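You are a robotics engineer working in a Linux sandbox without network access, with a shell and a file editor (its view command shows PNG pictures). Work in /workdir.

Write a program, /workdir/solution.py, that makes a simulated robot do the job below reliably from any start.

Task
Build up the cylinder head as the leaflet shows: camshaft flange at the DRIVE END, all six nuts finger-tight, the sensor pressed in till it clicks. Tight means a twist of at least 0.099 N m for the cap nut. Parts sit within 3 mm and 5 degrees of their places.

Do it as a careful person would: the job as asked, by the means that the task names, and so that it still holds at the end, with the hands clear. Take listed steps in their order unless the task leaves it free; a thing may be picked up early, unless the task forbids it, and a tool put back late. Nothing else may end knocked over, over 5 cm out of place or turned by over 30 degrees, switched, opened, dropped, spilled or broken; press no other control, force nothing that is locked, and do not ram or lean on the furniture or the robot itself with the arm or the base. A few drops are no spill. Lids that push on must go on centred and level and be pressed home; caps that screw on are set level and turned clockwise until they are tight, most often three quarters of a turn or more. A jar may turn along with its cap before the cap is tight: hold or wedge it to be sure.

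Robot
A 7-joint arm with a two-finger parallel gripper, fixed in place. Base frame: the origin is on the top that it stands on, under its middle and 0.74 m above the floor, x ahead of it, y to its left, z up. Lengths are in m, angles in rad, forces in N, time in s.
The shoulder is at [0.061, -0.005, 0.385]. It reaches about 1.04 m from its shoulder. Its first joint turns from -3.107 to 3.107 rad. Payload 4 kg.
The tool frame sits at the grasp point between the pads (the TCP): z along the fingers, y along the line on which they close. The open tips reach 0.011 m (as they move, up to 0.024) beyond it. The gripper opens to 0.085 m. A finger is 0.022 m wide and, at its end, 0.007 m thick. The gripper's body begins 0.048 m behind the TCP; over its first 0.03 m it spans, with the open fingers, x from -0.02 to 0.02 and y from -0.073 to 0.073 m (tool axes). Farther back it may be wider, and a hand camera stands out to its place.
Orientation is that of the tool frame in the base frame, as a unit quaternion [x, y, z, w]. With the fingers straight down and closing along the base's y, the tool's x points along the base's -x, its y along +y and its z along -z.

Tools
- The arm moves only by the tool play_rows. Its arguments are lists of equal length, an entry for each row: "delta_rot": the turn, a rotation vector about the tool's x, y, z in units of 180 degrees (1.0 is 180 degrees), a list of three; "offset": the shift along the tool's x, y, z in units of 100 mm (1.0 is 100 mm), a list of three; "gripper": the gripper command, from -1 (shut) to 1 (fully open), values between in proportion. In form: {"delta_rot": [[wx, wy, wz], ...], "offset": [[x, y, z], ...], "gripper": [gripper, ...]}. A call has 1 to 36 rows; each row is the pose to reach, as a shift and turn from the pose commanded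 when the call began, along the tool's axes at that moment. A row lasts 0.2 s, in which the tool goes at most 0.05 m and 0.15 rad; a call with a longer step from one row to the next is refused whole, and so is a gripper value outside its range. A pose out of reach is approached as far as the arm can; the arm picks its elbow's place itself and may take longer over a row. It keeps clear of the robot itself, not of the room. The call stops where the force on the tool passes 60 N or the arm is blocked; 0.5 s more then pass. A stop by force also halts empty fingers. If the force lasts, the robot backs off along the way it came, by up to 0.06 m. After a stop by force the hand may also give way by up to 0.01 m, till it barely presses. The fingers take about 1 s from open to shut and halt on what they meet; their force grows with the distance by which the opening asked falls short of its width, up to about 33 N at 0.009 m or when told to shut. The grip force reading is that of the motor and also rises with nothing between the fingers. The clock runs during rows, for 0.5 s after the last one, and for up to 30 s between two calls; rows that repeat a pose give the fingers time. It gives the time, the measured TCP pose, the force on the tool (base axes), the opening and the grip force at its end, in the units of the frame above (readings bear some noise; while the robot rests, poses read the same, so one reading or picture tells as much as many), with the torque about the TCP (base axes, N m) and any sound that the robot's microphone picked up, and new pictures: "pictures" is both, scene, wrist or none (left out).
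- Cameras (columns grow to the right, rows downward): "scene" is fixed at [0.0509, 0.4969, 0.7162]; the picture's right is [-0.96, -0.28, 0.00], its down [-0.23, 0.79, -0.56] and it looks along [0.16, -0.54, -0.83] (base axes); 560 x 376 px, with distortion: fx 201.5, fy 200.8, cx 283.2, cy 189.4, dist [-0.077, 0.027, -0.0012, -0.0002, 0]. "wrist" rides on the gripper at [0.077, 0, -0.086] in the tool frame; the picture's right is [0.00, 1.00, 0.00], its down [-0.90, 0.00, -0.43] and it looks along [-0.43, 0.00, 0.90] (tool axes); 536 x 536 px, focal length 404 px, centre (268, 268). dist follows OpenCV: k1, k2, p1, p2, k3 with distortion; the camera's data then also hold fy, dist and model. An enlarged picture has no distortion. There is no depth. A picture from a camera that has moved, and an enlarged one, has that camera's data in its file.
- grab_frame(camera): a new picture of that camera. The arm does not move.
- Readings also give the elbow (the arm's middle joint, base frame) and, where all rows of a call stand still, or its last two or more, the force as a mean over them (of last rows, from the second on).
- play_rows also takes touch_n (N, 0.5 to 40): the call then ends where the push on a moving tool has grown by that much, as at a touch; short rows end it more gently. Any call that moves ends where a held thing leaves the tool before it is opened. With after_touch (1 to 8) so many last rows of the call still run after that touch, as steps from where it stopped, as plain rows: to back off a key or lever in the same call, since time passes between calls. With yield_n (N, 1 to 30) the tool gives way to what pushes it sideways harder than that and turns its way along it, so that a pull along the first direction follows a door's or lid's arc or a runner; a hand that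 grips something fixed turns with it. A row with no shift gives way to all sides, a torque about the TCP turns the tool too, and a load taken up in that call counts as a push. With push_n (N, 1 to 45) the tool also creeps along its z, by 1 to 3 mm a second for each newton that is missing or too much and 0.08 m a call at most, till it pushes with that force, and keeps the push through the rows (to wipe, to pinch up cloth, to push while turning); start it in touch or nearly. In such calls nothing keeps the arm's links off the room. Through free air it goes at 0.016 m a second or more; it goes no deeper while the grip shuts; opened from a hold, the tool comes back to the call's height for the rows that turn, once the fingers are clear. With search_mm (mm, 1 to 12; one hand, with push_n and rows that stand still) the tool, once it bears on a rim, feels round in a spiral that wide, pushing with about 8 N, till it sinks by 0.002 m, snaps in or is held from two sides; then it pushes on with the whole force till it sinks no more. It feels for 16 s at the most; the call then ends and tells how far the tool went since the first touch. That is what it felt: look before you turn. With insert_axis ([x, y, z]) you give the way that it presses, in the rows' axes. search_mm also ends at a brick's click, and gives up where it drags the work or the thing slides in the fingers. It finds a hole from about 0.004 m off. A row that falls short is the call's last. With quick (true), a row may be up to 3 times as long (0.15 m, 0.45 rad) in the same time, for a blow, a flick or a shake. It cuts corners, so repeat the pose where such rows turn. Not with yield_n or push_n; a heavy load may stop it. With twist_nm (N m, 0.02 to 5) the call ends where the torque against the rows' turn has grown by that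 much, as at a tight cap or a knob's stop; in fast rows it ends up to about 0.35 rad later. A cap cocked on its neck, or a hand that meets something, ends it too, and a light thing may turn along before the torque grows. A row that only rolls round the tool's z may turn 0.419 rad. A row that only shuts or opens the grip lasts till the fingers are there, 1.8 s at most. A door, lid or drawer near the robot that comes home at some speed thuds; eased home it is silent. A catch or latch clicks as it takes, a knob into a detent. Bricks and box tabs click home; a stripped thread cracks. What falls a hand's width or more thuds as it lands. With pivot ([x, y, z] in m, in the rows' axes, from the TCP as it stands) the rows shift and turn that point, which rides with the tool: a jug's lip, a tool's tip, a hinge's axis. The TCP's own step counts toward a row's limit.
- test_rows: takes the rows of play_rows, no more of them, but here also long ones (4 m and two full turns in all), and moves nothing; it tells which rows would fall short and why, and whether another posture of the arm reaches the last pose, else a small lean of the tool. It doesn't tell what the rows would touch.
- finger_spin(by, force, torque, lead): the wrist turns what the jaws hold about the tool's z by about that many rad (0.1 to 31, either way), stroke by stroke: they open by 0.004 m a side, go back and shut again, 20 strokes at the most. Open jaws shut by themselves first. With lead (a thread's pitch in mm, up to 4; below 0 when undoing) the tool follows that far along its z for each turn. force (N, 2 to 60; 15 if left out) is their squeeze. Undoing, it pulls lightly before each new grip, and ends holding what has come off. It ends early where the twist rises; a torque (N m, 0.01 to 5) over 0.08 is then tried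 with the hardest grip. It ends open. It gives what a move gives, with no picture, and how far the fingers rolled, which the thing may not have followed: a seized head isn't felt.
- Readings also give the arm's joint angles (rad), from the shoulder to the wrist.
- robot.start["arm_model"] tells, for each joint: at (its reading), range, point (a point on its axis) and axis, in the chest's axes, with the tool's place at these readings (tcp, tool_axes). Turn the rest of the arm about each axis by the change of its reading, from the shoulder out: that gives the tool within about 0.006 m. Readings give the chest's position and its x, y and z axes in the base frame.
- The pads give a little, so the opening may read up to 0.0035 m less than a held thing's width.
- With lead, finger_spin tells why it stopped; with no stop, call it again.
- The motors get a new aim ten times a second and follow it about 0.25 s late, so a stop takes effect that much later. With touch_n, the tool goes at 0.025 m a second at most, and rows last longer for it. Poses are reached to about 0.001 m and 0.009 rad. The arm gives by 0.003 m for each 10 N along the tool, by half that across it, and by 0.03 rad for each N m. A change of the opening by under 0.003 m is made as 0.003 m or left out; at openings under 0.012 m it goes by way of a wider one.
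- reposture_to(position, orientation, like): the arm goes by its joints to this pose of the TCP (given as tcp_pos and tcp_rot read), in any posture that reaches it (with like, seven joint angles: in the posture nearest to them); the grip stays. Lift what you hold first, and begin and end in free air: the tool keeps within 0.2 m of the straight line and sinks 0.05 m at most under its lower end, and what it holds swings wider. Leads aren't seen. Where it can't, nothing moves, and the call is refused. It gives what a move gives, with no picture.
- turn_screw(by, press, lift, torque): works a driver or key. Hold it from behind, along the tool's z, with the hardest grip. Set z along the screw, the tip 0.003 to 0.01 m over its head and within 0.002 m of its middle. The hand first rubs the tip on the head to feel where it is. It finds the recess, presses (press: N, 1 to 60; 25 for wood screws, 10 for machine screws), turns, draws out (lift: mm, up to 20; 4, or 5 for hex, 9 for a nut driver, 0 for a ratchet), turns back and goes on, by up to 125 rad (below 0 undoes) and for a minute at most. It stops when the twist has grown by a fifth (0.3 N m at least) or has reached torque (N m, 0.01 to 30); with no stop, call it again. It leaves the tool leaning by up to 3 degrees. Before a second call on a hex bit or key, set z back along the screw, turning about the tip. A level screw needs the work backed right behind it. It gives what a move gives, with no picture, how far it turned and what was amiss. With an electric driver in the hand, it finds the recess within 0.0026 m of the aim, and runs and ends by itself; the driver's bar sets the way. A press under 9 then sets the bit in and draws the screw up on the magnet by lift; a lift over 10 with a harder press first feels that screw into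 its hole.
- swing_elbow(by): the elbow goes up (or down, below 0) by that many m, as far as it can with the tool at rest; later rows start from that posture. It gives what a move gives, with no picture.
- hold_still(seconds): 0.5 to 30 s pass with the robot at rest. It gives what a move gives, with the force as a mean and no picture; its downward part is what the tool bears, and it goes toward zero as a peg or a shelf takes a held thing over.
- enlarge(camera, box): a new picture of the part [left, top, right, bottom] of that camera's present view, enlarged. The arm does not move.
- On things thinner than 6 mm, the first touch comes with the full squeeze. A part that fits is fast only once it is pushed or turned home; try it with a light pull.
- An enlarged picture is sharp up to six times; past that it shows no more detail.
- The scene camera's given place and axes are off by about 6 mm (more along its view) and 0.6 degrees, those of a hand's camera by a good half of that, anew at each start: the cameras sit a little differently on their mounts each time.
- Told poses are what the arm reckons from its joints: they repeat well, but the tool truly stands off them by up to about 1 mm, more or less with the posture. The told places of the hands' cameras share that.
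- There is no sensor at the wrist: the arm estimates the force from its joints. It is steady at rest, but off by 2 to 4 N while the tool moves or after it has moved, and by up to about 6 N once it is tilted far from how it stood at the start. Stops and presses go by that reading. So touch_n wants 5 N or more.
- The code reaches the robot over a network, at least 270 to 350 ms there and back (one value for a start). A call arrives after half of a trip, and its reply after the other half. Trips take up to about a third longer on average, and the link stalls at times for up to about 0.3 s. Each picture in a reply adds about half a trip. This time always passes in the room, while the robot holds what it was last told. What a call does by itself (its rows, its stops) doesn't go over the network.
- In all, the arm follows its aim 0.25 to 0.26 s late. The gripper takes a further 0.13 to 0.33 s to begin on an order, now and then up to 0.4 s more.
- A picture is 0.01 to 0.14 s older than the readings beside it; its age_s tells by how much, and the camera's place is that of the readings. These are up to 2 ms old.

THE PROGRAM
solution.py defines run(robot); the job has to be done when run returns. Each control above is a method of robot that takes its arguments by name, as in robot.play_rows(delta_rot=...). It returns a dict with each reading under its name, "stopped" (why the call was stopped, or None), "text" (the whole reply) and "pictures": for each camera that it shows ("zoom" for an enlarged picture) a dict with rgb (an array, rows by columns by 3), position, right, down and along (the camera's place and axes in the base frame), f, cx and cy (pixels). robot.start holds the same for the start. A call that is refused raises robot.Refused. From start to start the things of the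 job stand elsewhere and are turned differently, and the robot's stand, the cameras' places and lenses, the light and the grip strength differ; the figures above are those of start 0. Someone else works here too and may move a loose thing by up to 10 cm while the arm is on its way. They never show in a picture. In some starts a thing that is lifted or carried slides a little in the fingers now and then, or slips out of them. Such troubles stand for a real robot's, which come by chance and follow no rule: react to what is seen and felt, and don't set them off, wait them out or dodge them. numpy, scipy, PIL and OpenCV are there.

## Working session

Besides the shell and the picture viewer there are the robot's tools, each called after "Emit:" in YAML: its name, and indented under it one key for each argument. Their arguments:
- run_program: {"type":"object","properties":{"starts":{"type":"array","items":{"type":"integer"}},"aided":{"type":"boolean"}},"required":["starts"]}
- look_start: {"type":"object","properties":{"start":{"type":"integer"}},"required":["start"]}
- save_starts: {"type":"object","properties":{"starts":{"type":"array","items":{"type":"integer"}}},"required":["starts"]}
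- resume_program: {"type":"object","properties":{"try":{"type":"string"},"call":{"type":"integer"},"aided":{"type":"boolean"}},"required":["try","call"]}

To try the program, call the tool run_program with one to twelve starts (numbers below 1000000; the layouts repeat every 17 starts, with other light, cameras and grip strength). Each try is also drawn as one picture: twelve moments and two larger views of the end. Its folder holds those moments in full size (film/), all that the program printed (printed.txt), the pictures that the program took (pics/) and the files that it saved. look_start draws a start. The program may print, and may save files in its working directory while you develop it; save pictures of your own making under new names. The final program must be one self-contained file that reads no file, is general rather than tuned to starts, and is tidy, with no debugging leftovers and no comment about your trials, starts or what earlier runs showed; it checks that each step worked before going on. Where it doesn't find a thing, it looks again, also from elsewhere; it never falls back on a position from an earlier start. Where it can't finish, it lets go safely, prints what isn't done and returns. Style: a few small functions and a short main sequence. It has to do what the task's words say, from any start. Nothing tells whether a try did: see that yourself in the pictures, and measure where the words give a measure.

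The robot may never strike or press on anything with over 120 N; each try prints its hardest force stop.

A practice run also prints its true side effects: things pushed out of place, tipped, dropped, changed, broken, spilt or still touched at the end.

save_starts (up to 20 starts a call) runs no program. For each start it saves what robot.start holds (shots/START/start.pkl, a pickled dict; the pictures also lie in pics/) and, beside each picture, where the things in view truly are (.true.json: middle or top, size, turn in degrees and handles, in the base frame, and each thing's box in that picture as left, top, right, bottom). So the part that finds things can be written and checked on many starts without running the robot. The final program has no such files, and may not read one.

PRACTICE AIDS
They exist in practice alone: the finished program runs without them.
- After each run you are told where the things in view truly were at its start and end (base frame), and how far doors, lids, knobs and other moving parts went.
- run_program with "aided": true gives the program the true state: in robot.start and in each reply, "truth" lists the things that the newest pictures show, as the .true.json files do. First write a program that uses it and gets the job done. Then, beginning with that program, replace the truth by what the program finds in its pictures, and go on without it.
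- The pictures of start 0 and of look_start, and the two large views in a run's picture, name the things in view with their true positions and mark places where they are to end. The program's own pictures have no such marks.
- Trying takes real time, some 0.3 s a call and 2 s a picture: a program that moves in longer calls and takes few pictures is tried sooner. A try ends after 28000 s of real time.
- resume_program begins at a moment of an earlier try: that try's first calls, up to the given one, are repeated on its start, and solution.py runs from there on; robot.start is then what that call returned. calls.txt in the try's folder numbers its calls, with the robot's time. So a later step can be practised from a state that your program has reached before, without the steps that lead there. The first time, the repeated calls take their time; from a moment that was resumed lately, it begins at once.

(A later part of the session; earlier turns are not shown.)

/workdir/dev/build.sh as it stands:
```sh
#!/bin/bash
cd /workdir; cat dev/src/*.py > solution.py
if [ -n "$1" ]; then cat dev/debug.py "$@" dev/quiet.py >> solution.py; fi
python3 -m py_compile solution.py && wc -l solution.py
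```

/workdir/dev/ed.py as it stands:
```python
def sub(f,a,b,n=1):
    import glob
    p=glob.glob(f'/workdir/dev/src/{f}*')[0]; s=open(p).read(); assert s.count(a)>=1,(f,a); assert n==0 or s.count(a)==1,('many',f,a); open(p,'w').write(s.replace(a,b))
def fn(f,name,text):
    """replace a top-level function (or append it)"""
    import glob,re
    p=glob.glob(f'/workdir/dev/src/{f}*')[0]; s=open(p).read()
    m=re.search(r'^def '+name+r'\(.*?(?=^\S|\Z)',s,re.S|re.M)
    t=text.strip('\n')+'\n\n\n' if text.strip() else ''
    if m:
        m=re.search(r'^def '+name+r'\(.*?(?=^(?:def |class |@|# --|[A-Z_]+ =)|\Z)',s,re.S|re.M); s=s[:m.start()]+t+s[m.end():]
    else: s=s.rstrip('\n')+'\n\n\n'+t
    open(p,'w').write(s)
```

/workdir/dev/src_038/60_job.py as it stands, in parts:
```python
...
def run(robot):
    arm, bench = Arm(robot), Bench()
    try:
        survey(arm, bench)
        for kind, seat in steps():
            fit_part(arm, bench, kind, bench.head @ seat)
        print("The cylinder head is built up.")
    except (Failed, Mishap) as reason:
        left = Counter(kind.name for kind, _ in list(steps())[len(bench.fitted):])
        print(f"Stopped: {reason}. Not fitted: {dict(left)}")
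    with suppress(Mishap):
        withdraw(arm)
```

```bash
cd /workdir; cat dev/src/00_head.py; cat dev/src/30_bench.py
```

```text
"""Build up the cylinder head: tappets, camshaft, bearing caps, nuts, sensor.

The hand camera surveys the bench and finds each thing by fitting a model of its edges. A part is
looked at again before it is taken, in the fingers, and in its seat; one that has been moved or has
slipped is searched for, stood up if need be, and taken anew. The main sequence is at the end.
"""
import itertools
from collections import Counter
from contextlib import contextmanager, suppress
from dataclasses import dataclass, field, replace

import cv2
import numpy as np
from scipy.optimize import least_squares
from scipy.spatial.transform import Rotation

# The head's frame: x runs from the drive end to the sensor end, z = 0 is the bench.
DECK_Z, SADDLE_Z = 0.095, 0.131
BOLT_HOLES = np.array([[x, y, DECK_Z] for x in (-0.165, -0.094, 0, 0.094, 0.165) for y in (-0.048, 0.048)])
BORES_X = (-0.148, -0.112, -0.076, -0.040, 0.040, 0.076, 0.112, 0.148)
SADDLES_X = (0.0, -0.188, 0.188)
STUD_Y = 0.026
SENSOR_BORE = (0.130, 0.046)
NUT_TIGHT_Z = 0.1593
LEAD = 0.00125 / (2 * np.pi)
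TIGHT_SPREAD = 0.00055  # a nut takes about 0.25 N m to force the squeezing pads apart

UPPER_ARM, FOREARM, HAND_LENGTH = 0.4208, 0.3143, 0.3095
CAMERA_AT, CAMERA_NOSE = np.array([[0.077, 0.0, -0.086], [0.096, 0.0, -0.076]])
CAMERA_PITCH = 0.4445
MAP_PIXEL = 0.0013
ROUGH_DOUBT = np.array([0.003, 0.003, 0.003, 0.05, 0.05, 0.1])
HELD_DOUBT = np.array([0.001, 0.0003, 0.002, 0.01, 0.05, 0.01])
SEATED_DOUBT = np.array([0.0002, 0.0002, 0.003, 0.02, 0.02, 0.05])
HEAD_DOUBT = np.array([0.0007, 0.0007, 0.0007, 0.0002, 0.0002, 0.001])
HOVER = 0.055
ON_END = 3
X, Y, Z = np.eye(3)
RANDOM = np.random.default_rng(0)


class Mishap(Exception):
    """Something went wrong that another try may mend."""


class Loose(Mishap):
    """A part has to be taken again."""


class Lost(Loose):
    """A part has to be looked for; `thing` is how it was last known."""

    def __init__(self, text, thing):
        super().__init__(text)
        self.thing = thing


class Failed(Exception):
    """A step could not be done."""


# ---------------------------------------------------------------- geometry

def turn(vector):
    return Rotation.from_rotvec(vector).as_matrix()


def turn_vector(rot):
    return Rotation.from_matrix(rot).as_rotvec()


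def wrap(angle):
    return (angle + np.pi) % (2 * np.pi) - np.pi


def unit(v):
    return v / np.maximum(np.linalg.norm(v, axis=-1, keepdims=True), 1e-12)


def heading(v):
    return np.arctan2(v[1], v[0])


def angle_between(a, b):
    return np.arccos(np.clip(a @ b, -1, 1))


def shortest_turn(a, b):
    return turn(unit(np.cross(a, b + 1e-9)) * angle_between(a, b))


def level(angle):
    return np.array([np.cos(angle), np.sin(angle), 0.0])


class Pose:
    """A rigid placement; `a @ b` chains two of them and `a(points)` moves points."""

    def __init__(self, pos=(0, 0, 0), rot=np.eye(3)):
        self.pos, self.rot = np.array(pos, float), np.array(rot, float)

    def __call__(self, points):
        return np.asarray(points) @ self.rot.T + self.pos

    def __matmul__(self, other):
        return Pose(self(other.pos), self.rot @ other.rot)

    def carry(self, items):
        """Move boxes or edges, which are arrays of one point and three vectors each."""
        moved = items @ self.rot.T
        moved[:, 0] += self.pos
        return moved

    def inverse(self):
        return Pose(-self.pos @ self.rot, self.rot.T)

    def shifted(self, shift):
        return Pose(self.pos + shift, self.rot)

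    def raised(self, height):
        return self.shifted(Z * height)

    def at_height(self, z):
        return Pose([*self.pos[:2], z], self.rot)

    def nudged(self, step):
        """Shifted by step[:3] and turned by step[3:], both in the outer frame."""
        return Pose(self.pos + step[:3], turn(step[3:]) @ self.rot)


def pointing_down(yaw, lean=0.0):
    """Tool axes with the camera towards `yaw`; a positive lean swings the fingers that way too."""
    return turn(Z * yaw) @ np.diag([1.0, -1.0, -1.0]) @ turn(Y * lean)


def spun(angle):
    return Pose(rot=turn(Z * angle))


def boxes(*ranges):
    """Boxes (middle and three half edges) from their x, y and z ranges in mm."""
    ranges = np.array(ranges, float).reshape(-1, 3, 2) / 1000
    return np.concatenate([ranges.mean(axis=2)[:, None], np.ptp(ranges, axis=2)[:, None] / 2 * np.eye(3)], axis=1)


def box_gaps(a, b):
    """The gap between the boxes of each pair; below zero where they overlap."""
    sides_a, sides_b = unit(a[:, 1:]), unit(b[:, 1:])
    across = np.cross(sides_a[:, :, None], sides_b[:, None]).reshape(-1, 9, 3)
    axes = np.concatenate([sides_a, sides_b, unit(across + 1e-9)], axis=1)
    spans = np.abs(axes @ np.concatenate([a[:, :1] - b[:, :1], a[:, 1:], b[:, 1:]], axis=1).transpose(0, 2, 1))
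    return (spans[..., 0] - spans[..., 1:].sum(axis=2)).max(axis=1)


def clearances(poses, moving, obstacles, far=0.02):
    """The gaps, up to `far`, by pose, moving box and obstacle."""
    placed = np.array([pose.carry(moving) for pose in poses])
    reaches = np.abs(placed[:, :, 1:]).sum(axis=2) + far
    near = np.ones((*placed.shape[:2], len(obstacles)), bool)
    for axis, extents in enumerate(np.abs(obstacles[:, 1:]).sum(axis=1).T):
        near &= np.abs(placed[:, :, :1, axis] - obstacles[:, 0, axis]) < reaches[:, :, axis, None] + extents
    i, j, k = np.nonzero(near)
    gaps = np.full(near.shape, far)
    gaps[i, j, k] = np.minimum(box_gaps(placed[i, j], obstacles[k]), far)
    return gaps


def hidden(eye, points, obstacles):
    """Which of the points are behind or inside an obstacle, as seen from `eye`."""
    blocked, middle = np.zeros(len(points), bool), points.sum(axis=0) / max(len(points), 1)
    aside = np.linalg.norm(np.cross(obstacles[:, 0] - eye, unit(middle - eye)), axis=1)
    spread = np.linalg.norm(points - middle, axis=1).max(initial=0)
    for box in obstacles[aside < spread + np.linalg.norm(obstacles[:, 1:], axis=(1, 2))]:
        to_cube = np.linalg.inv(box[1:])
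        start, way = (eye - box[0]) @ to_cube, (points - eye) @ to_cube + 1e-12
        low, high = (-1 - start) / way, (1 - start) / way
        enters, leaves = np.minimum(low, high).max(axis=1), np.maximum(low, high).min(axis=1)
        blocked |= (enters < np.minimum(leaves, 0.995)) & (leaves > 0)
    return blocked


# ---------------------------------------------------------------- the bench and its survey

PARTS = {CAMSHAFT: 1, CAP: 3, TAPPET: 8, NUT: 6, SENSOR: 1}
SURVEY_SPOTS = ((-0.3, 0.17), (-0.5, 0.05), (-0.33, -0.13), (-0.1, -0.17),
                (0.13, -0.17), (0.4, -0.1), (0.42, 0.13), (0.1, 0.16))


class Bench:
    """What is known about the things on the bench."""

    def __init__(self):
        self.head, self.fixtures, self.loose, self.fitted, self.spots = Pose(), [], [], [], []
        self.mishaps, self.failed_grasps, self.empty_places = 0, [], []

    def whim(self):
        """A random cost that makes plans vary the more, the oftener they have failed."""
        return RANDOM.random() * (0.5 + 1.5 * self.mishaps)

    def grudge(self, tool):
        """A cost for each failed grasp that was like this one."""
        return 12 * sum(np.linalg.norm(other.pos - tool.pos) < 0.012 and abs(other.rot[:, 1] @ tool.rot[:, 1]) > 0.85
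                        for other in self.failed_grasps)

    def distrust(self, thing):
        """How often a close look has shown nothing where this thing seems to be."""
        return sum(np.linalg.norm(place - thing.pose.pos) < 0.025 for place in self.empty_places)

    def knows(self, thing):
        """Whether this is a part that is accounted for, perhaps seen at a wrong height."""
        others = self.all_of(thing.kind)
        return overlaps(thing, solids(others)) or any(
            np.linalg.norm((other.pose.pos - thing.pose.pos) * [1, 1, 0.4]) < 0.012 for other in others)

    def convincing(self, thing):
        return thing.score > 1.1 * thing.kind.least_score and not self.distrust(thing)

    def obstacles(self, *but):
        things = [thing for thing in self.fixtures + self.loose + self.fitted if thing not in but]
        return np.concatenate([solids(things), ROBOT_PLATE])

    def upright_obstacles(self, *but):
        """The obstacles for a hand that comes from above, which can't get under the fitted camshaft's flange."""
        overhang = UNDER_FLANGE[:sum(thing.kind is CAMSHAFT for thing in self.fitted)]
        return np.concatenate([self.obstacles(*but), self.head.carry(overhang)])

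    def screens(self, kind, *but):
        """What can hide a part of this kind and surely doesn't share its place; of the camshaft, that is its core."""
        vague = {CAMSHAFT: [REST], CAP: [REST, NUT, SENSOR], TAPPET: [NUT, SENSOR], SENSOR: [NUT], NUT: []}[kind]
        cores = solids([thing for thing in self.all_of(CAMSHAFT) if thing not in but]) * [[1], [0.6], [0.6], [1]]
        return np.concatenate([self.obstacles(*but, *self.all_of(CAMSHAFT, *vague)), cores])

    def all_of(self, *kinds):
        return [thing for thing in self.fixtures + self.loose + self.fitted if thing.kind in kinds]

    def area(self, middle, half_x, half_y, z=0.0015):
        return np.vstack([[*middle[:2], z], (self.head.rot * [half_x, half_y, 0.001]).T])

    def compass(self):
        return [level(heading(self.head.rot[:, 0]) + i * np.pi / 4) for i in range(8)]

    def whole(self):
        return self.area(self.head([0, 0.035, 0]), 0.6, 0.27)

    def missing(self, kind):
        return PARTS[kind] - len(self.all_of(kind))


def route(arm, bench, end):
    """Points on a way to `end` that keeps over the bare bench, where a dropped part is easily taken again."""
    start, end = bench.head.inverse()([arm.aim.pos, end]) * [1, 1, 0]
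    ways = [[start, end]] + [[start, *corner, [end[0], y, 0], end] for y in (-0.19, -0.15, -0.115, 0.12, 0.16)
                             for corner in ([], [[0.27 * np.sign(start[0]), y, 0]],
                                            [[0.27 * np.sign(start[0]), y, 0] for y in (start[1], y)])]
    ways = [np.vstack([np.linspace(a, b, int(np.linalg.norm(b - a) / 0.02) + 1, endpoint=False)
                       for a, b in zip(way, way[1:])]) for way in map(np.array, ways)]

    def cost(points):
        over_head = (np.abs(points[:, :2]) < [0.23, 0.085]).all(axis=1)
        places = [bench.head @ Pose(point) for point in points]
        at_robot = np.linalg.norm((bench.head(points) - arm.shoulder)[:, :2], axis=1) < 0.27
        at_robot |= clearances(places, SMALL_PART, ROBOT_PLATE, 0.12).min(axis=(1, 2)) < 0.12
        room = clearances(places, SMALL_PART, bench.obstacles()).min(axis=(1, 2))
        return (1 + 5 * over_head + 6 * at_robot + 2 * (points[:, 1] < -0.17) + 150 * (0.02 - room.clip(0))).sum()

    return bench.head(min(ways, key=cost))[1:]


def way_out(bench, tool, moving, *but):
    """The tool's pose shifted level till what moves with it is out from under the camshaft; mostly as it is."""
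    roof = solids([other for other in bench.all_of(CAMSHAFT) if other not in but and tool.pos[2] < SADDLE_Z + 0.01])

    def headroom(shift):
        column = [tool.shifted(shift + Z * height) for height in np.arange(10) * 0.015]
        return clearances(column, moving, roof).min(initial=0.003)

    def merit(shift):
        room = clearances([tool.shifted(shift)], moving, bench.obstacles(*but)).min(initial=0.003)
        return 10 * (headroom(shift) + room) - np.linalg.norm(shift)

    if headroom(0) == 0.003:
        return tool
    return tool.shifted(max((way * 0.006 * i for way in bench.compass() for i in range(7)), key=merit))


def low_path(arm, bench, goal, load, step):
    """Rows over to the goal, no higher than the things on the way ask."""
    if load is None:
        path, before, after = arm.arc(goal), hand_boxes(arm.width), hand_boxes(arm.opening)
    else:
        path = arm.arc(goal, route(arm, bench, goal.pos), step)
        path[1:-1] = [pose.at_height(0) for pose in path[1:-1]]
        before = after = np.concatenate([hand_boxes(arm.width), load])
    path[0], path[-1] = first, last = way_out(bench, arm.aim, before), way_out(bench, goal, after)
    moving, obstacles = np.unique(np.vstack([before, after]), axis=0), np.vstack([bench.obstacles(), LOW_CLUTTER])
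    levels, needed = np.arange(0.4, 0.04, -0.01), []
    for pose in path:
        free = clearances([pose.at_height(z) for z in levels], moving, obstacles).min(axis=(1, 2)) > 0.014
        needed.append(max(pose.pos[2], levels[max(np.argmin(np.r_[free, False]) - 1, 0)]))
    path = [pose.at_height(max(needed[max(i - 1, 0):i + 2])) for i, pose in enumerate(path)]
    return through([arm.aim, first, *path, last, goal], step)


def travel(arm, bench, goal, load=None, step=0.047):
    """Go to the goal, a second time from a plain posture if need be; `load` is the bulk of what the hand holds."""
    for first in (True, False):
        stop = arm.play(low_path(arm, bench, goal, load, step))
        if not stop:
            arm.raise_elbow()
        if first and (stop == "out of reach" or not stop and arm.wrist_flipped):
            arm.unwind()
        elif stop:
            raise Mishap(stop)
        else:
            return


def view_spot(arm, bench, spot, distance, count=1):
    """Pictures with `spot` in their middle: from as nearly straight above as shows it, then from other sides."""
    bearing, roll_now = heading(spot - arm.shoulder), arm.polar(arm.aim)[5]
    rolls, leans = np.array(list(itertools.product(np.arange(-2.8, 2.81, 0.4), (CAMERA_PITCH, 0.22, 0, -0.2)))).T
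    poses = [camera_on(spot, distance, bearing + roll, lean) for roll, lean in zip(rolls, leans)]
    eyes = np.array([pose(CAMERA_AT) for pose in poses])
    patch = spot + np.pad(0.012 * polygon(6), ((0, 0), (0, 1))) + 0.005 * Z
    costs = pose_costs(arm, poses, hand_boxes(0.085), bench.obstacles())
    costs += 4 * (CAMERA_PITCH - leans) + 0.5 * np.abs(rolls - roll_now)
    costs += [12 * hidden(eye, patch, solids(bench.fixtures + bench.fitted)).mean() for eye in eyes]
    arm.opening, views = 0.085, []
    while len(views) < count and np.isfinite(costs.min()):
        best = costs.argmin()
        travel(arm, bench, poses[best])
        views.append(arm.look())
        costs += 8 * (1 - np.linalg.norm(eyes - eyes[best], axis=1) / (0.6 * distance)).clip(0)
    return views


def view_spots(arm, bench, spots, distance):
    return [view for spot in spots for view in view_spot(arm, bench, spot, distance)]


def find_head(arm, bench):
    """Look round till the head shows; then fix its pose and the camera's mount from all sides."""
    side, views = np.sign(arm.reply["joint angles"][6]), []

    def look_down(bearing, radius, height, roll):
        arm.move(*arm.arc(arm.from_polar([bearing, radius, height, 0, 0, side * roll])))
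        arm.raise_elbow()
        views.append(arm.look())
        return match_bolt_holes(views)

    arm.raise_elbow()
    fan = itertools.product((0.42, 0.3, 0.55), (0.3, -0.3, 0.8, -0.8, 1.2, -1.3))
    head = next(filter(None, (look_down(bearing, radius, 0.36, 0.6) for radius, bearing in fan)), None)
    if head is None:
        raise Failed("the cylinder head is nowhere to be seen")
    bearing, radius = arm.polar(head)[:2]
    for roll in (2.2, 0.75, -0.75, -2.2):
        head = look_down(bearing, radius, 0.3, roll)
    head, arm.mount = calibrate(views, head)
    bench.head = sensor_end_forward(views, head)
    return views


def survey(arm, bench):
    """Find the head, what stands round it, and the parts."""
    views = find_head(arm, bench)
    views += view_spots(arm, bench, bench.head([[x, y, 0] for x, y in SURVEY_SPOTS]), 0.42)
    bench.head, arm.mount = calibrate(views, bench.head)
    bench.fixtures = [Thing(HEAD, bench.head)]
    behind_head = bench.area(bench.head([0, 0.285, 0]), 0.6, 0.165)
    bench.fixtures += guesses(LEAFLET, 0, views, behind_head, bench.obstacles(), 1)
    bench.fixtures += find(STAND, views, bench.whole(), bench.obstacles())
    rest = find(REST, views, bench.whole(), bench.obstacles())
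    for kind in PARTS:
        bench.loose += recognise(bench, kind, views, bench.whole(), PARTS[kind], [int(kind in (CAMSHAFT, SENSOR))])
    bench.fixtures += rest
    bench.loose.sort(key=lambda thing: -clearances([thing.pose], thing.kind.solid, bench.obstacles(thing), 0.05).min())
    bench.spots = flat_spots(bench, views)
    if bench.missing(CAMSHAFT):
        search(arm, bench, CAMSHAFT)


def flat_spots(bench, views):
    """Places on the bench round which no edge shows, such as that of a mat."""
    area = bench.area(bench.head([0, -0.04, 0]), 0.52, 0.13, 0)
    image, corner = mosaic(views, area, 0, bench.obstacles(), edge_field)
    edges = cv2.dilate(np.linalg.norm(cv2.blur(image, (7, 7)), axis=2), np.ones((41, 41)))[::15, ::15, None]
    return corner(np.argwhere(edges < np.quantile(edges, 0.4))[:, [1, 0, 2]] * 15 * MAP_PIXEL)


def recognise(bench, kind, views, area, count, ways):
    """Up to `count` parts of a kind that are not yet accounted for and show in these pictures."""
    for stand in bench.all_of(STAND) if kind is SENSOR else []:
        sensor = best_fit(Thing(SENSOR, stand.pose.raised(0.016)), views, bench.obstacles(), 0)
        if sensor.score > 0.4:
            return [sensor]
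    return find(kind, views, area, bench.screens(kind), count, ways)


def strays(bench, kind, views, area):
    """Missing parts in any pose on `area` or on the head's deck; failing that, propped up on something.

    What shows in one picture alone scores low."""
    ways, found = [0, 1] if kind is TAPPET else kind.heights, []
    deck = [] if kind is CAMSHAFT else [bench.area(bench.head.pos, 0.205, 0.06, DECK_Z)]
    for tops in ([area, *deck], *[Pose(height * Z).carry(area[None]) for height in (0.007, 0.016)]):
        for top in tops:
            found += recognise(bench, kind, views, top, bench.missing(kind) + 2, ways)
        for thing in found:
            edges = thing.pose.carry(kind.edges)
            if sum(len(visible_edges(view, edges, bench.screens(kind))) > 20 for view in views) < 2:
                thing.score = min(thing.score, 1.05 * kind.least_score)
        if any(map(bench.convincing, found)):
            break
    return found


def search_near(arm, bench, last):
    """What shows of a missing part round the place where it was last known."""
    near, size, distance = last.pose.pos * [1, 1, 0], *((0.35, 0.42) if last.kind is CAMSHAFT else (0.18, 0.34))
    along, away = bench.head.rot[:, 0], np.sign(bench.head.inverse()(near)[1]) * bench.head.rot[:, 1]
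    views = view_spots(arm, bench, near + [0.08 * along, -0.08 * along, 0.06 * away], distance)
    found = strays(bench, last.kind, views, bench.area(near, size, size))
    if last.pose.pos[2] > DECK_Z - 0.01:
        found.append(locate(last, views, bench.obstacles(), 0.004))
    return [thing for thing in found if thing.plausible]


def search(arm, bench, kind, last=None):
    """Look for a missing part where it was last known and, if nothing new shows there, over the whole bench."""
    found = search_near(arm, bench, last) if last else []
    if not any(map(bench.convincing, found)):
        spots = bench.head([[*spot, 0] for spot in RANDOM.normal(SURVEY_SPOTS, 0.03)])
        found += strays(bench, kind, view_spots(arm, bench, spots, 0.42), bench.whole())
    for thing in sorted(found, key=lambda thing: 0.1 * bench.distrust(thing) - thing.score):
        if bench.missing(kind) and not bench.knows(thing):
            bench.loose.insert(0 if bench.convincing(thing) else len(bench.loose), thing)
```

```bash
cd /workdir && python3 - <<'E'
exec(open('dev/ed.py').read())
sub('60','except (Failed, Mishap) as reason:','except Exception as reason:')
E
cat dev/none.py dev/quiet.py; dev/build.sh dev/none.py; df -h /workdir | tail -1; du -sh runs
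```

```text
_run=run
def run(robot):
    import contextlib,traceback
    spy=Spy(robot); tb=None
    with open('out.txt','w',buffering=1) as f, contextlib.redirect_stdout(f):
        try: _run(spy)
        except Exception: tb=traceback.format_exc(); print(tb)
    LOG.append(dict(tag='meta',start={k:v for k,v in robot.start.items() if k!='pictures'},scene=robot.start['pictures']['scene']['position'],state=state(),mount=SEEN['arm'].mount))
    pickle.dump(LOG,open('log.pkl','wb'))
    L=[l for l in open('out.txt') if not l.startswith(' ')]
    print(''.join(L[-8:])[-600:], 'real',round(time.time()-spy.t0),'calls',spy.n)
2000 solution.py
/dev/vda        252G  5.6G   76G   7% /
4.2G	runs
```

Emit:
run_program:
  starts: [88,89,91,92,93,94,95,96,97,98,99,101]

```text
start 88: the program ran to its end; ended at 1750 s after 742 calls; force stops 0; side effects: none; picture: runs/040_start88/film.png
truly, at the start (base frame, m): bucket tappet middle [0.554, -0.235, 0.013], turned -45.0 degrees; bucket tappet middle [0.228, -0.09, 0.013], turned 43.0 degrees; bucket tappet middle [0.273, -0.354, 0.013], turned -27.0 degrees; bucket tappet middle [0.418, -0.191, 0.016], turned -12.0 degrees; bucket tappet middle [0.547, -0.119, 0.013], turned 39.0 degrees; bucket tappet middle [0.393, -0.247, 0.016], turned -26.0 degrees; bucket tappet middle [0.461, -0.346, 0.013], turned -126.0 degrees; camshaft middle [0.519, 0.188, 0.034], turned 91.0 degrees; bearing cap middle [0.16, 0.58, 0.011], turned -20.0 degrees; bearing cap middle [0.466, 0.487, 0.014], turned 33.0 degrees; bearing cap middle [0.398, 0.402, 0.013], turned -62.0 degrees; cap nut middle [0.295, 0.492, 0.009], turned 114.0 degrees; cap nut middle [0.407, 0.469, 0.009], turned 145.0 degrees; cap nut middle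 [0.38, 0.567, 0.009], turned 35.0 degrees; cap nut middle [0.355, 0.619, 0.006], turned -173.0 degrees; cap nut middle [0.234, 0.527, 0.006], turned 93.0 degrees
truly, at the end (base frame, m): bucket tappet middle [0.325, 0.236, 0.092], turned 28.0 degrees; bucket tappet middle [0.325, 0.308, 0.092], turned 144.0 degrees; bucket tappet middle [0.325, 0.272, 0.092], turned -153.0 degrees; bucket tappet middle [0.325, 0.012, 0.092], turned 138.0 degrees; bucket tappet middle [0.325, 0.048, 0.092], turned -26.0 degrees; bucket tappet middle [0.325, 0.084, 0.092], turned 176.0 degrees; bucket tappet middle [0.325, 0.2, 0.092], turned -8.0 degrees; camshaft middle [0.325, 0.147, 0.131], turned 90.0 degrees; bearing cap middle [0.325, 0.161, 0.142], turned -90.0 degrees; bearing cap middle [0.325, -0.028, 0.142], turned 90.0 degrees; bearing cap middle [0.325, 0.349, 0.142], turned -90.0 degrees; cap nut middle [0.299, 0.348, 0.159], turned 104.0 degrees; cap nut middle [0.299, 0.16, 0.159], turned 134.0 degrees; cap nut middle [0.351, 0.16, 0.159], turned 84.0 degrees; cap nut middle [0.351, -0.028, 0.159], turned -35.0 degrees; cap nut middle [0.351, 0.348, 0.159], turned -135.0 degrees
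the tappet slipped out of the fingers; trying again
The cylinder head is built up.
 real 1679 calls 742

start 89: the program ran to its end; ended at 1798 s after 764 calls; force stops 0; side effects: none; picture: runs/040_start89/film.png
truly, at the start (base frame, m): bucket tappet middle [0.23, -0.418, 0.016], turned -53.0 degrees; bucket tappet middle [-0.052, -0.384, 0.013], turned 118.0 degrees; bucket tappet middle [0.16, -0.444, 0.016], turned -11.0 degrees; bucket tappet middle [0.053, -0.567, 0.013], turned 179.0 degrees; bucket tappet middle [0.039, -0.272, 0.013], turned 71.0 degrees; bucket tappet middle [-0.058, -0.496, 0.013], turned 156.0 degrees; bucket tappet middle [0.092, -0.383, 0.016], turned 91.0 degrees; bucket tappet middle [0.115, -0.6, 0.013], turned -72.0 degrees; camshaft middle [0.43, -0.245, 0.034], turned 57.0 degrees; bearing cap middle [0.673, 0.285, 0.011], turned -36.0 degrees; bearing cap middle [0.657, 0.198, 0.014], turned 38.0 degrees; bearing cap middle [0.662, 0.031, 0.014], turned 157.0 degrees; cap nut middle [0.608, 0.057, 0.009], turned -168.0 degrees; cap nut middle [0.435, 0.121, 0.006], turned 45.0 degrees; cap nut middle [0.543, 0.102, 0.009], turned 67.0 degrees; cap nut middle [0.58, 0.089, 0.009], turned 49.0 degrees
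truly, at the end (base frame, m): bucket tappet middle [0.263, -0.196, 0.092], turned 82.0 degrees; bucket tappet middle [0.238, -0.222, 0.092], turned -93.0 degrees; bucket tappet middle [0.371, -0.089, 0.092], turned 80.0 degrees; bucket tappet middle [0.422, -0.038, 0.092], turned 90.0 degrees; bucket tappet middle [0.315, -0.145, 0.092], turned 12.0 degrees; bucket tappet middle [0.289, -0.17, 0.092], turned -56.0 degrees; bucket tappet middle [0.447, -0.012, 0.092], turned -150.0 degrees; bucket tappet middle [0.397, -0.064, 0.092], turned 124.0 degrees; camshaft middle [0.334, -0.126, 0.131], turned 45.0 degrees; bearing cap middle [0.477, 0.016, 0.142], turned 45.0 degrees; bearing cap middle [0.343, -0.117, 0.142], turned -135.0 degrees; bearing cap middle [0.21, -0.25, 0.142], turned 45.0 degrees; cap nut middle [0.325, -0.098, 0.159], turned -115.0 degrees; cap nut middle [0.458, 0.035, 0.159], turned 4.0 degrees; cap nut middle [0.228, -0.268, 0.159], turned -16.0 degrees; cap nut middle [0.361, -0.135, 0.159], turned 105.0 degrees
the tappet slipped out of the fingers; trying again
The cylinder head is built up.
 real 1717 calls 764

start 91: the program ran to its end; ended at 1981 s after 839 calls; force stops 0; side effects: none; picture: runs/040_start91/film.png
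truly, at the start (base frame, m): bucket tappet middle [0.512, -0.235, 0.013], turned -58.0 degrees; bucket tappet middle [0.392, -0.046, 0.016], turned -86.0 degrees; bucket tappet middle [0.468, -0.1, 0.016], turned 102.0 degrees; bucket tappet middle [0.34, -0.138, 0.016], turned 154.0 degrees; bucket tappet middle [0.197, -0.23, 0.013], turned -148.0 degrees; bucket tappet middle [0.402, -0.129, 0.016], turned 166.0 degrees; bucket tappet middle [0.545, -0.08, 0.013], turned 14.0 degrees; bucket tappet middle [0.43, -0.253, 0.013], turned -22.0 degrees; camshaft middle [0.476, 0.246, 0.034], turned 98.0 degrees; bearing cap middle [0.374, 0.547, 0.014], turned -60.0 degrees; bearing cap middle [0.355, 0.77, 0.011], turned -111.0 degrees; bearing cap middle [0.252, 0.744, 0.011], turned -127.0 degrees; camshaft sensor middle [0.147, -0.017, 0.011], turned -14.0 degrees; camshaft rest middle [0.475, 0.256, 0.019], turned 98.0 degrees
truly, at the end (base frame, m): bucket tappet middle [0.325, 0.3, 0.092], turned -137.0 degrees; bucket tappet middle [0.325, 0.408, 0.092], turned -10.0 degrees; bucket tappet middle [0.325, 0.336, 0.092], turned 1.0 degrees; bucket tappet middle [0.324, 0.372, 0.092], turned 127.0 degrees; camshaft middle [0.325, 0.247, 0.131], turned 90.0 degrees; bearing cap middle [0.325, 0.449, 0.142], turned -90.0 degrees; bearing cap middle [0.325, 0.072, 0.142], turned 90.0 degrees; bearing cap middle [0.325, 0.259, 0.142], turned 90.0 degrees; cap nut middle [0.299, 0.448, 0.159], turned 104.0 degrees; cap nut middle [0.351, 0.448, 0.159], turned 84.0 degrees; cap nut middle [0.351, 0.26, 0.159], turned 84.0 degrees; camshaft sensor middle [0.279, 0.39, 0.102], turned 18.0 degrees; cylinder head leaflet middle [0.036, 0.468, 0.133], turned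 88.0 degrees; camshaft rest middle [0.474, 0.255, 0.019], turned 98.0 degrees
the tappet is not where it was; trying again
the tappet slipped out of the fingers; trying again
the tappet slipped out of the fingers; trying again
the sensor slipped out of the fingers; trying again
The cylinder head is built up.
 real 1844 calls 839

start 92: the program ran to its end; ended at 1708 s after 709 calls; force stops 0; side effects: none; picture: runs/040_start92/film.png
truly, at the start (base frame, m): bucket tappet middle [0.449, -0.026, 0.016], turned 147.0 degrees; bucket tappet middle [0.2, -0.011, 0.013], turned -89.0 degrees; bucket tappet middle [0.41, 0.052, 0.013], turned -152.0 degrees; bucket tappet middle [0.356, -0.23, 0.013], turned -48.0 degrees; bucket tappet middle [0.427, -0.094, 0.016], turned -123.0 degrees; bucket tappet middle [0.529, -0.073, 0.015], turned -171.0 degrees; bucket tappet middle [0.36, -0.143, 0.016], turned 124.0 degrees; bucket tappet middle [0.413, 0.136, 0.013], turned 13.0 degrees; camshaft middle [0.506, 0.24, 0.034], turned 86.0 degrees; bearing cap middle [0.45, 0.517, 0.013], turned 23.0 degrees; bearing cap middle [0.181, 0.38, 0.011], turned -94.0 degrees; bearing cap middle [0.402, 0.79, 0.011], turned -165.0 degrees; cap nut middle [0.33, 0.59, 0.009], turned 85.0 degrees; cap nut middle [0.374, 0.549, 0.009], turned 88.0 degrees; cap nut middle [0.371, 0.637, 0.009], turned 141.0 degrees; cap nut middle [0.393, 0.585, 0.009], turned -93.0 degrees
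truly, at the end (base frame, m): bucket tappet middle [0.325, 0.336, 0.092], turned 166.0 degrees; bucket tappet middle [0.325, 0.408, 0.092], turned 130.0 degrees; bucket tappet middle [0.325, 0.3, 0.092], turned 87.0 degrees; bucket tappet middle [0.325, 0.372, 0.092], turned 117.0 degrees; camshaft middle [0.325, 0.247, 0.131], turned 90.0 degrees; bearing cap middle [0.325, 0.072, 0.142], turned -91.0 degrees; bearing cap middle [0.325, 0.448, 0.142], turned -90.0 degrees; bearing cap middle [0.325, 0.26, 0.142], turned -90.0 degrees; cap nut middle [0.351, 0.448, 0.159], turned 29.0 degrees; cap nut middle [0.351, 0.072, 0.159], turned 30.0 degrees; cap nut middle [0.299, 0.072, 0.159], turned 18.0 degrees; cap nut middle [0.299, 0.448, 0.159], turned -24.0 degrees; cap nut middle [0.351, 0.26, 0.159], turned -151.0 degrees; camshaft sensor middle [0.279, 0.39, 0.102], turned -45.0 degrees; cylinder head leaflet middle [-0.037, 0.465, 0.133], turned 80.0 degrees; camshaft rest middle [0.506, 0.25, 0.019], turned 86.0 degrees
The cylinder head is built up.
 real 1621 calls 709

start 93: the program ran to its end; ended at 1917 s after 788 calls; force stops 0; side effects: none; picture: runs/040_start93/film.png
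truly, at the start (base frame, m): bucket tappet middle [0.418, -0.262, 0.013], turned -104.0 degrees; bucket tappet middle [0.435, -0.099, 0.016], turned -57.0 degrees; bucket tappet middle [0.328, -0.083, 0.016], turned -120.0 degrees; bucket tappet middle [0.414, 0.023, 0.013], turned 174.0 degrees; bucket tappet middle [0.514, -0.245, 0.013], turned -21.0 degrees; bucket tappet middle [0.27, -0.265, 0.013], turned -116.0 degrees; bucket tappet middle [0.166, -0.115, 0.013], turned -45.0 degrees; bucket tappet middle [0.429, 0.164, 0.013], turned 107.0 degrees; camshaft middle [0.506, 0.246, 0.034], turned 93.0 degrees; bearing cap middle [0.242, 0.698, 0.013], turned 42.0 degrees; bearing cap middle [0.359, 0.754, 0.011], turned 178.0 degrees; bearing cap middle [0.415, 0.49, 0.013], turned 14.0 degrees; cap nut middle [0.439, 0.749, 0.006], turned -42.0 degrees; camshaft sensor middle [0.237, 0.031, 0.011], turned -132.0 degrees; sensor stand middle [0.342, -0.027, 0.012], turned 90.0 degrees
truly, at the end (base frame, m): bucket tappet middle [0.325, 0.184, 0.092], turned 19.0 degrees; bucket tappet middle [0.325, 0.148, 0.092], turned 18.0 degrees; bucket tappet middle [0.325, 0.336, 0.092], turned -103.0 degrees; bucket tappet middle [0.325, 0.408, 0.092], turned -33.0 degrees; bucket tappet middle [0.325, 0.22, 0.092], turned 99.0 degrees; bucket tappet middle [0.325, 0.3, 0.092], turned 75.0 degrees; bucket tappet middle [0.325, 0.372, 0.092], turned -165.0 degrees; camshaft middle [0.325, 0.247, 0.131], turned 90.0 degrees; bearing cap middle [0.325, 0.261, 0.142], turned 90.0 degrees; bearing cap middle [0.325, 0.072, 0.142], turned -90.0 degrees; bearing cap middle [0.324, 0.449, 0.142], turned -90.0 degrees; cap nut middle [0.299, 0.072, 0.159], turned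 -39.0 degrees; cap nut middle [0.351, 0.072, 0.159], turned -30.0 degrees; cap nut middle [0.351, 0.26, 0.159], turned 180.0 degrees; cap nut middle [0.299, 0.26, 0.159], turned -70.0 degrees; camshaft sensor middle [0.237, 0.031, 0.011], turned -132.0 degrees
the tappet slipped out of the fingers; trying again
the bearing cap slipped out of the fingers; trying again
the nut slipped out of the fingers; trying again
the nut is not where it was; trying again
the nut is not where it was; trying again
the nut is not where it was; trying again
Stopped: no nut is to be seen. Not fitted: {'nut': 1, 'sensor': 1}
 real 1851 calls 788

start 94: the program ran to its end; ended at 1826 s after 737 calls; force stops 0; side effects: none; picture: runs/040_start94/film.png
truly, at the start (base frame, m): bucket tappet middle [0.346, -0.099, 0.016], turned 142.0 degrees; bucket tappet middle [0.193, -0.146, 0.013], turned -179.0 degrees; bucket tappet middle [0.412, 0.159, 0.013], turned -42.0 degrees; bucket tappet middle [0.394, -0.27, 0.013], turned 179.0 degrees; bucket tappet middle [0.477, -0.019, 0.016], turned -37.0 degrees; bucket tappet middle [0.546, -0.009, 0.013], turned -68.0 degrees; bucket tappet middle [0.249, -0.044, 0.015], turned 84.0 degrees; bucket tappet middle [0.495, -0.235, 0.013], turned -88.0 degrees; camshaft middle [0.495, 0.27, 0.034], turned 93.0 degrees; bearing cap middle [0.341, 0.574, 0.014], turned -12.0 degrees; bearing cap middle [0.365, 0.758, 0.011], turned 72.0 degrees; bearing cap middle [0.436, 0.595, 0.014], turned 14.0 degrees; cap nut middle [0.285, 0.535, 0.009], turned 152.0 degrees; cap nut middle [0.177, 0.49, 0.006], turned 59.0 degrees; cap nut middle [0.328, 0.656, 0.009], turned 107.0 degrees; cap nut middle [0.299, 0.621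, 0.009], turned -68.0 degrees
truly, at the end (base frame, m): bucket tappet middle [0.325, 0.372, 0.092], turned -115.0 degrees; bucket tappet middle [0.325, 0.408, 0.092], turned -135.0 degrees; bucket tappet middle [0.325, 0.336, 0.092], turned 74.0 degrees; bucket tappet middle [0.325, 0.301, 0.092], turned -173.0 degrees; camshaft middle [0.325, 0.248, 0.131], turned 90.0 degrees; bearing cap middle [0.325, 0.448, 0.142], turned -90.0 degrees; bearing cap middle [0.325, 0.261, 0.142], turned -90.0 degrees; cap nut middle [0.351, 0.26, 0.159], turned -4.0 degrees; cap nut middle [0.299, 0.448, 0.159], turned 105.0 degrees; cap nut middle [0.351, 0.448, 0.159], turned -33.0 degrees; camshaft sensor middle [0.279, 0.39, 0.102], turned 6.0 degrees; camshaft rest middle [0.495, 0.28, 0.019], turned 93.0 degrees; cylinder head leaflet middle [-0.021, 0.545, 0.133], turned 100.0 degrees
the tappet slipped out of the fingers; trying again
The cylinder head is built up.
 real 1752 calls 737

start 95: the program ran to its end; ended at 2031 s after 861 calls; force stops 0; side effects: none; picture: runs/040_start95/film.png
truly, at the start (base frame, m): bucket tappet middle [0.483, -0.174, 0.016], turned -114.0 degrees; bucket tappet middle [0.501, -0.252, 0.013], turned -165.0 degrees; bucket tappet middle [0.419, 0.188, 0.013], turned 89.0 degrees; bucket tappet middle [0.396, -0.098, 0.016], turned -45.0 degrees; bucket tappet middle [0.206, 0.055, 0.013], turned -62.0 degrees; bucket tappet middle [0.195, -0.119, 0.013], turned -114.0 degrees; bucket tappet middle [0.406, -0.035, 0.016], turned 136.0 degrees; camshaft middle [0.507, 0.277, 0.034], turned 91.0 degrees; bearing cap middle [0.461, 0.587, 0.014], turned -170.0 degrees; bearing cap middle [0.467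, 0.679, 0.014], turned -138.0 degrees; bearing cap middle [0.244, 0.519, 0.011], turned -161.0 degrees; cap nut middle [0.378, 0.581, 0.009], turned 1.0 degrees; cap nut middle [0.36, 0.546, 0.009], turned 100.0 degrees; cap nut middle [0.296, 0.555, 0.009], turned 27.0 degrees; cap nut middle [0.312, 0.609, 0.009], turned 64.0 degrees; cap nut middle [0.469, 0.766, 0.006], turned 167.0 degrees
truly, at the end (base frame, m): bucket tappet middle [0.325, 0.148, 0.092], turned -23.0 degrees; bucket tappet middle [0.325, 0.184, 0.092], turned -23.0 degrees; bucket tappet middle [0.325, 0.372, 0.092], turned 180.0 degrees; bucket tappet middle [0.325, 0.408, 0.092], turned 138.0 degrees; bucket tappet middle [0.325, 0.22, 0.092], turned 78.0 degrees; bucket tappet middle [0.325, 0.336, 0.092], turned 40.0 degrees; bucket tappet middle [0.325, 0.112, 0.092], turned 8.0 degrees; bucket tappet middle [0.325, 0.3, 0.092], turned 166.0 degrees; camshaft middle [0.325, 0.247, 0.131], turned 90.0 degrees; bearing cap middle [0.325, 0.072, 0.142], turned -90.0 degrees; bearing cap middle [0.324, 0.26, 0.142], turned 90.0 degrees; bearing cap middle [0.325, 0.448, 0.142], turned 90.0 degrees; cap nut middle [0.351, 0.26, 0.159], turned 60.0 degrees; cap nut middle [0.299, 0.26, 0.159], turned 110.0 degrees; cap nut middle [0.299, 0.072, 0.159], turned -40.0 degrees; cap nut middle [0.351, 0.448, 0.159], turned 120.0 degrees
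the tappet slipped out of the fingers; trying again
the fingers met something above the tappet; trying again
The cylinder head is built up.
 real 1890 calls 861

start 96: the program ran to its end; ended at 1782 s after 769 calls; force stops 0; side effects: none; picture: runs/040_start96/film.png
truly, at the start (base frame, m): bucket tappet middle [0.382, -0.397, 0.013], turned 49.0 degrees; bucket tappet middle [0.041, -0.469, 0.015], turned 36.0 degrees; bucket tappet middle [0.308, -0.457, 0.013], turned 94.0 degrees; bucket tappet middle [0.207, -0.585, 0.013], turned 87.0 degrees; bucket tappet middle [0.018, -0.316, 0.013], turned -56.0 degrees; bucket tappet middle [0.373, -0.225, 0.013], turned -163.0 degrees; bucket tappet middle [0.08, -0.553, 0.013], turned 10.0 degrees; bucket tappet middle [0.07, -0.195, 0.013], turned -105.0 degrees; camshaft middle [0.453, -0.24, 0.034], turned 45.0 degrees; bearing cap middle [0.576, -0.003, 0.013], turned 81.0 degrees; bearing cap middle [0.76, 0.051, 0.014], turned -38.0 degrees; cap nut middle [0.599, 0.066, 0.009], turned 87.0 degrees; cap nut middle [0.647, 0.041, 0.009], turned -144.0 degrees; cap nut middle [0.765, 0.124, 0.006], turned -31.0 degrees; camshaft sensor middle [0.201, -0.358, 0.014], turned 3.0 degrees; camshaft rest middle [0.46, -0.233, 0.019], turned 45.0 degrees
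truly, at the end (base frame, m): bucket tappet middle [0.422, -0.038, 0.092], turned -176.0 degrees; bucket tappet middle [0.289, -0.171, 0.092], turned 157.0 degrees; bucket tappet middle [0.315, -0.145, 0.092], turned -176.0 degrees; bucket tappet middle [0.371, -0.089, 0.092], turned -151.0 degrees; bucket tappet middle [0.239, -0.222, 0.092], turned -113.0 degrees; bucket tappet middle [0.447, -0.012, 0.092], turned -87.0 degrees; bucket tappet middle [0.263, -0.196, 0.092], turned 146.0 degrees; bucket tappet middle [0.396, -0.063, 0.092], turned -15.0 degrees; camshaft middle [0.334, -0.126, 0.131], turned 45.0 degrees; bearing cap middle [0.21, -0.25, 0.142], turned 44.0 degrees; bearing cap middle [0.476, 0.017, 0.142], turned 45.0 degrees; bearing cap middle [0.343, -0.117, 0.142], turned -135.0 degrees; cap nut middle [0.494, -0.002, 0.159], turned -77.0 degrees; cap nut middle [0.325, -0.098, 0.159], turned 28.0 degrees; cap nut middle [0.192, -0.231, 0.159], turned 58.0 degrees; cap nut middle [0.228, -0.268, 0.159], turned -24.0 degrees
the nut did not come up with the fingers; trying again
The cylinder head is built up.
 real 1697 calls 769

start 97: the program ran to its end; ended at 2084 s after 829 calls; force stops 0; side effects: none; picture: runs/040_start97/film.png
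truly, at the start (base frame, m): bucket tappet middle [0.121, -0.492, 0.013], turned 4.0 degrees; bucket tappet middle [0.274, -0.424, 0.016], turned -104.0 degrees; bucket tappet middle [0.196, -0.312, 0.016], turned -26.0 degrees; bucket tappet middle [0.248, -0.343, 0.016], turned -95.0 degrees; bucket tappet middle [0.116, -0.279, 0.016], turned -139.0 degrees; bucket tappet middle [0.052, -0.386, 0.013], turned 74.0 degrees; bucket tappet middle [0.202, -0.526, 0.013], turned 177.0 degrees; bucket tappet middle [0.146, -0.385, 0.016], turned 9.0 degrees; camshaft middle [0.513, -0.149, 0.034], turned 38.0 degrees; bearing cap middle [0.888, 0.217, 0.011], turned -111.0 degrees; bearing cap middle [0.73, 0.339, 0.011], turned -75.0 degrees; bearing cap middle [0.827, 0.135, 0.014], turned -8.0 degrees; cap nut middle [0.719, -0.001, 0.007], turned 144.0 degrees; cap nut middle [0.675, 0.09, 0.009], turned 101.0 degrees; cap nut middle [0.758, 0.08, 0.009], turned -94.0 degrees; cap nut middle [0.707, 0.109, 0.009], turned -103.0 degrees
truly, at the end (base frame, m): bucket tappet middle [0.334, -0.126, 0.092], turned 128.0 degrees; bucket tappet middle [0.385, -0.074, 0.092], turned 3.0 degrees; bucket tappet middle [0.518, 0.058, 0.092], turned 98.0 degrees; bucket tappet middle [0.36, -0.1, 0.092], turned -33.0 degrees; bucket tappet middle [0.492, 0.033, 0.092], turned -6.0 degrees; bucket tappet middle [0.309, -0.151, 0.092], turned -168.0 degrees; bucket tappet middle [0.442, -0.018, 0.092], turned -137.0 degrees; bucket tappet middle [0.467, 0.008, 0.092], turned -179.0 degrees; camshaft middle [0.404, -0.055, 0.131], turned 45.0 degrees; bearing cap middle [0.28, -0.179, 0.142], turned 45.0 degrees; bearing cap middle [0.414, -0.046, 0.142], turned -134.0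 degrees; bearing cap middle [0.546, 0.087, 0.142], turned 45.0 degrees; cap nut middle [0.528, 0.105, 0.159], turned 102.0 degrees; cap nut middle [0.262, -0.161, 0.159], turned -31.0 degrees; cap nut middle [0.299, -0.197, 0.159], turned -141.0 degrees; cap nut middle [0.432, -0.064, 0.159], turned 160.0 degrees
the nut is not in its place; trying again
the nut did not come up with the fingers; trying again
The cylinder head is built up.
 real 1986 calls 829

start 98: the program ran to its end; ended at 1676 s after 701 calls; force stops 0; side effects: none; picture: runs/040_start98/film.png
truly, at the start (base frame, m): bucket tappet middle [0.134, -0.263, 0.016], turned -75.0 degrees; bucket tappet middle [0.288, -0.361, 0.016], turned 114.0 degrees; bucket tappet middle [0.224, -0.288, 0.016], turned -87.0 degrees; bucket tappet middle [0.109, -0.427, 0.013], turned -171.0 degrees; bucket tappet middle [0.018, -0.261, 0.013], turned -128.0 degrees; bucket tappet middle [0.19, -0.237, 0.016], turned 124.0 degrees; bucket tappet middle [0.219, -0.181, 0.016], turned 24.0 degrees; camshaft middle [0.576, -0.117, 0.034], turned 45.0 degrees; bearing cap middle [0.634, 0.288, 0.013], turned 70.0 degrees; bearing cap middle [0.816, 0.143, 0.014], turned 35.0 degrees; bearing cap middle [0.836, 0.339, 0.011], turned -145.0 degrees; cap nut middle [0.677, 0.183, 0.009], turned 18.0 degrees; cap nut middle [0.624, 0.193, 0.009], turned 19.0 degrees; cap nut middle [0.769, 0.105, 0.009], turned -5.0 degrees; cap nut middle [0.734, 0.187, 0.009], turned 8.0 degrees; cap nut middle [0.793, 0.211, 0.009], turned 88.0 degrees
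truly, at the end (base frame, m): bucket tappet middle [0.421, -0.039, 0.092], turned 45.0 degrees; bucket tappet middle [0.395, -0.065, 0.092], turned -142.0 degrees; bucket tappet middle [0.477, 0.018, 0.092], turned 46.0 degrees; bucket tappet middle [0.369, -0.09, 0.092], turned -80.0 degrees; bucket tappet middle [0.344, -0.115, 0.092], turned -145.0 degrees; bucket tappet middle [0.503, 0.042, 0.092], turned -101.0 degrees; bucket tappet middle [0.554, 0.094, 0.092], turned -95.0 degrees; bucket tappet middle [0.528, 0.068, 0.092], turned 165.0 degrees; camshaft middle [0.44, -0.02, 0.131], turned 45.0 degrees; bearing cap middle [0.316, -0.144, 0.142], turned -135.0 degrees; bearing cap middle [0.449, -0.011, 0.142], turned 45.0 degrees; bearing cap middle [0.581, 0.122, 0.142], turned 45.0 degrees; cap nut middle [0.334, -0.162, 0.159], turned 134.0 degrees; cap nut middle [0.564, 0.141, 0.159], turned -2.0 degrees; cap nut middle [0.6, 0.104, 0.159], turned 9.0 degrees; cap nut middle [0.431, 0.008, 0.159], turned -32.0 degrees
the tappet slipped out of the fingers; trying again
The cylinder head is built up.
 real 1577 calls 701

start 99: the program ran to its end; ended at 1704 s after 697 calls; force stops 0; side effects: none; picture: runs/040_start99/film.png
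truly, at the start (base frame, m): bucket tappet middle [0.11, -0.452, 0.013], turned -82.0 degrees; bucket tappet middle [0.198, -0.377, 0.016], turned 31.0 degrees; bucket tappet middle [0.377, -0.385, 0.013], turned 117.0 degrees; bucket tappet middle [0.35, -0.256, 0.013], turned -121.0 degrees; bucket tappet middle [0.444, -0.333, 0.013], turned 43.0 degrees; bucket tappet middle [0.273, -0.355, 0.016], turned -7.0 degrees; bucket tappet middle [0.281, -0.278, 0.016], turned 131.0 degrees; bucket tappet middle [0.112, -0.212, 0.013], turned -63.0 degrees; camshaft middle [0.524, -0.169, 0.034], turned 45.0 degrees; bearing cap middle [0.756, 0.054, 0.014], turned -167.0 degrees; bearing cap middle [0.688, 0.119, 0.014], turned 51.0 degrees; bearing cap middle [0.885, 0.194, 0.011], turned 6.0 degrees; cap nut middle [0.604, 0.184, 0.009], turned -59.0 degrees; cap nut middle [0.617, 0.149, 0.009], turned 5.0 degrees; cap nut middle [0.795, 0.117, 0.009], turned 126.0 degrees; cap nut middle [0.655, 0.208, 0.009], turned 108.0 degrees
truly, at the end (base frame, m): bucket tappet middle [0.442, -0.018, 0.092], turned 53.0 degrees; bucket tappet middle [0.334, -0.125, 0.092], turned 179.0 degrees; bucket tappet middle [0.385, -0.074, 0.092], turned -167.0 degrees; bucket tappet middle [0.518, 0.058, 0.092], turned -31.0 degrees; bucket tappet middle [0.467, 0.008, 0.092], turned 90.0 degrees; bucket tappet middle [0.309, -0.151, 0.092], turned -67.0 degrees; bucket tappet middle [0.493, 0.033, 0.092], turned -92.0 degrees; bucket tappet middle [0.36, -0.1, 0.092], turned 69.0 degrees; camshaft middle [0.405, -0.055, 0.131], turned 45.0 degrees; bearing cap middle [0.414, -0.046, 0.142], turned -135.0 degrees; bearing cap middle [0.281, -0.179, 0.142], turned 45.0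 degrees; bearing cap middle [0.547, 0.088, 0.142], turned -135.0 degrees; cap nut middle [0.299, -0.197, 0.159], turned -133.0 degrees; cap nut middle [0.432, -0.064, 0.159], turned 17.0 degrees; cap nut middle [0.262, -0.161, 0.159], turned -85.0 degrees; cap nut middle [0.528, 0.105, 0.159], turned 126.0 degrees
The cylinder head is built up.
 real 1636 calls 697

start 101: the program ran to its end; ended at 1738 s after 751 calls; force stops 0; side effects: none; picture: runs/040_start101/film.png
truly, at the start (base frame, m): bucket tappet middle [0.178, -0.209, 0.013], turned 43.0 degrees; bucket tappet middle [0.439, -0.268, 0.013], turned 122.0 degrees; bucket tappet middle [0.467, -0.116, 0.016], turned 12.0 degrees; bucket tappet middle [0.201, -0.056, 0.013], turned 96.0 degrees; bucket tappet middle [0.369, -0.138, 0.016], turned -6.0 degrees; bucket tappet middle [0.291, -0.292, 0.013], turned -177.0 degrees; bucket tappet middle [0.487, -0.332, 0.013], turned 42.0 degrees; bucket tappet middle [0.369, -0.283, 0.013], turned 66.0 degrees; camshaft middle [0.506, 0.197, 0.034], turned 85.0 degrees; bearing cap middle [0.365, 0.514, 0.014], turned 156.0 degrees; bearing cap middle [0.478, 0.722, 0.011], turned -119.0 degrees; bearing cap middle [0.473, 0.624, 0.014], turned 180.0 degrees; camshaft rest middle [0.507, 0.207, 0.019], turned 85.0 degrees
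truly, at the end (base frame, m): bucket tappet middle [0.325, 0.286, 0.092], turned -117.0 degrees; bucket tappet middle [0.325, 0.322, 0.092], turned -112.0 degrees; bucket tappet middle [0.324, 0.358, 0.092], turned 119.0 degrees; bucket tappet middle [0.325, 0.25, 0.092], turned 132.0 degrees; camshaft middle [0.325, 0.198, 0.131], turned 90.0 degrees; bearing cap middle [0.324, 0.21, 0.142], turned 90.0 degrees; bearing cap middle [0.324, 0.398, 0.142], turned 90.0 degrees; bearing cap middle [0.325, 0.022, 0.142], turned 90.0 degrees; cap nut middle [0.351, 0.21, 0.159], turned 87.0 degrees; cap nut middle [0.351, 0.022, 0.159], turned 26.0 degrees; cap nut middle [0.299, 0.022, 0.159], turned 16.0 degrees; cap nut middle [0.351, 0.398, 0.159], turned -14.0 degrees; cap nut middle [0.299, 0.398, 0.159], turned -163.0 degrees; camshaft sensor middle [0.279, 0.34, 0.102], turned 67.0 degrees; camshaft rest middle [0.506, 0.207, 0.019], turned 85.0 degrees; cylinder head leaflet middle [0.065, 0.603, 0.133], turned 93.0 degrees
The cylinder head is built up.
 real 1653 calls 751
```

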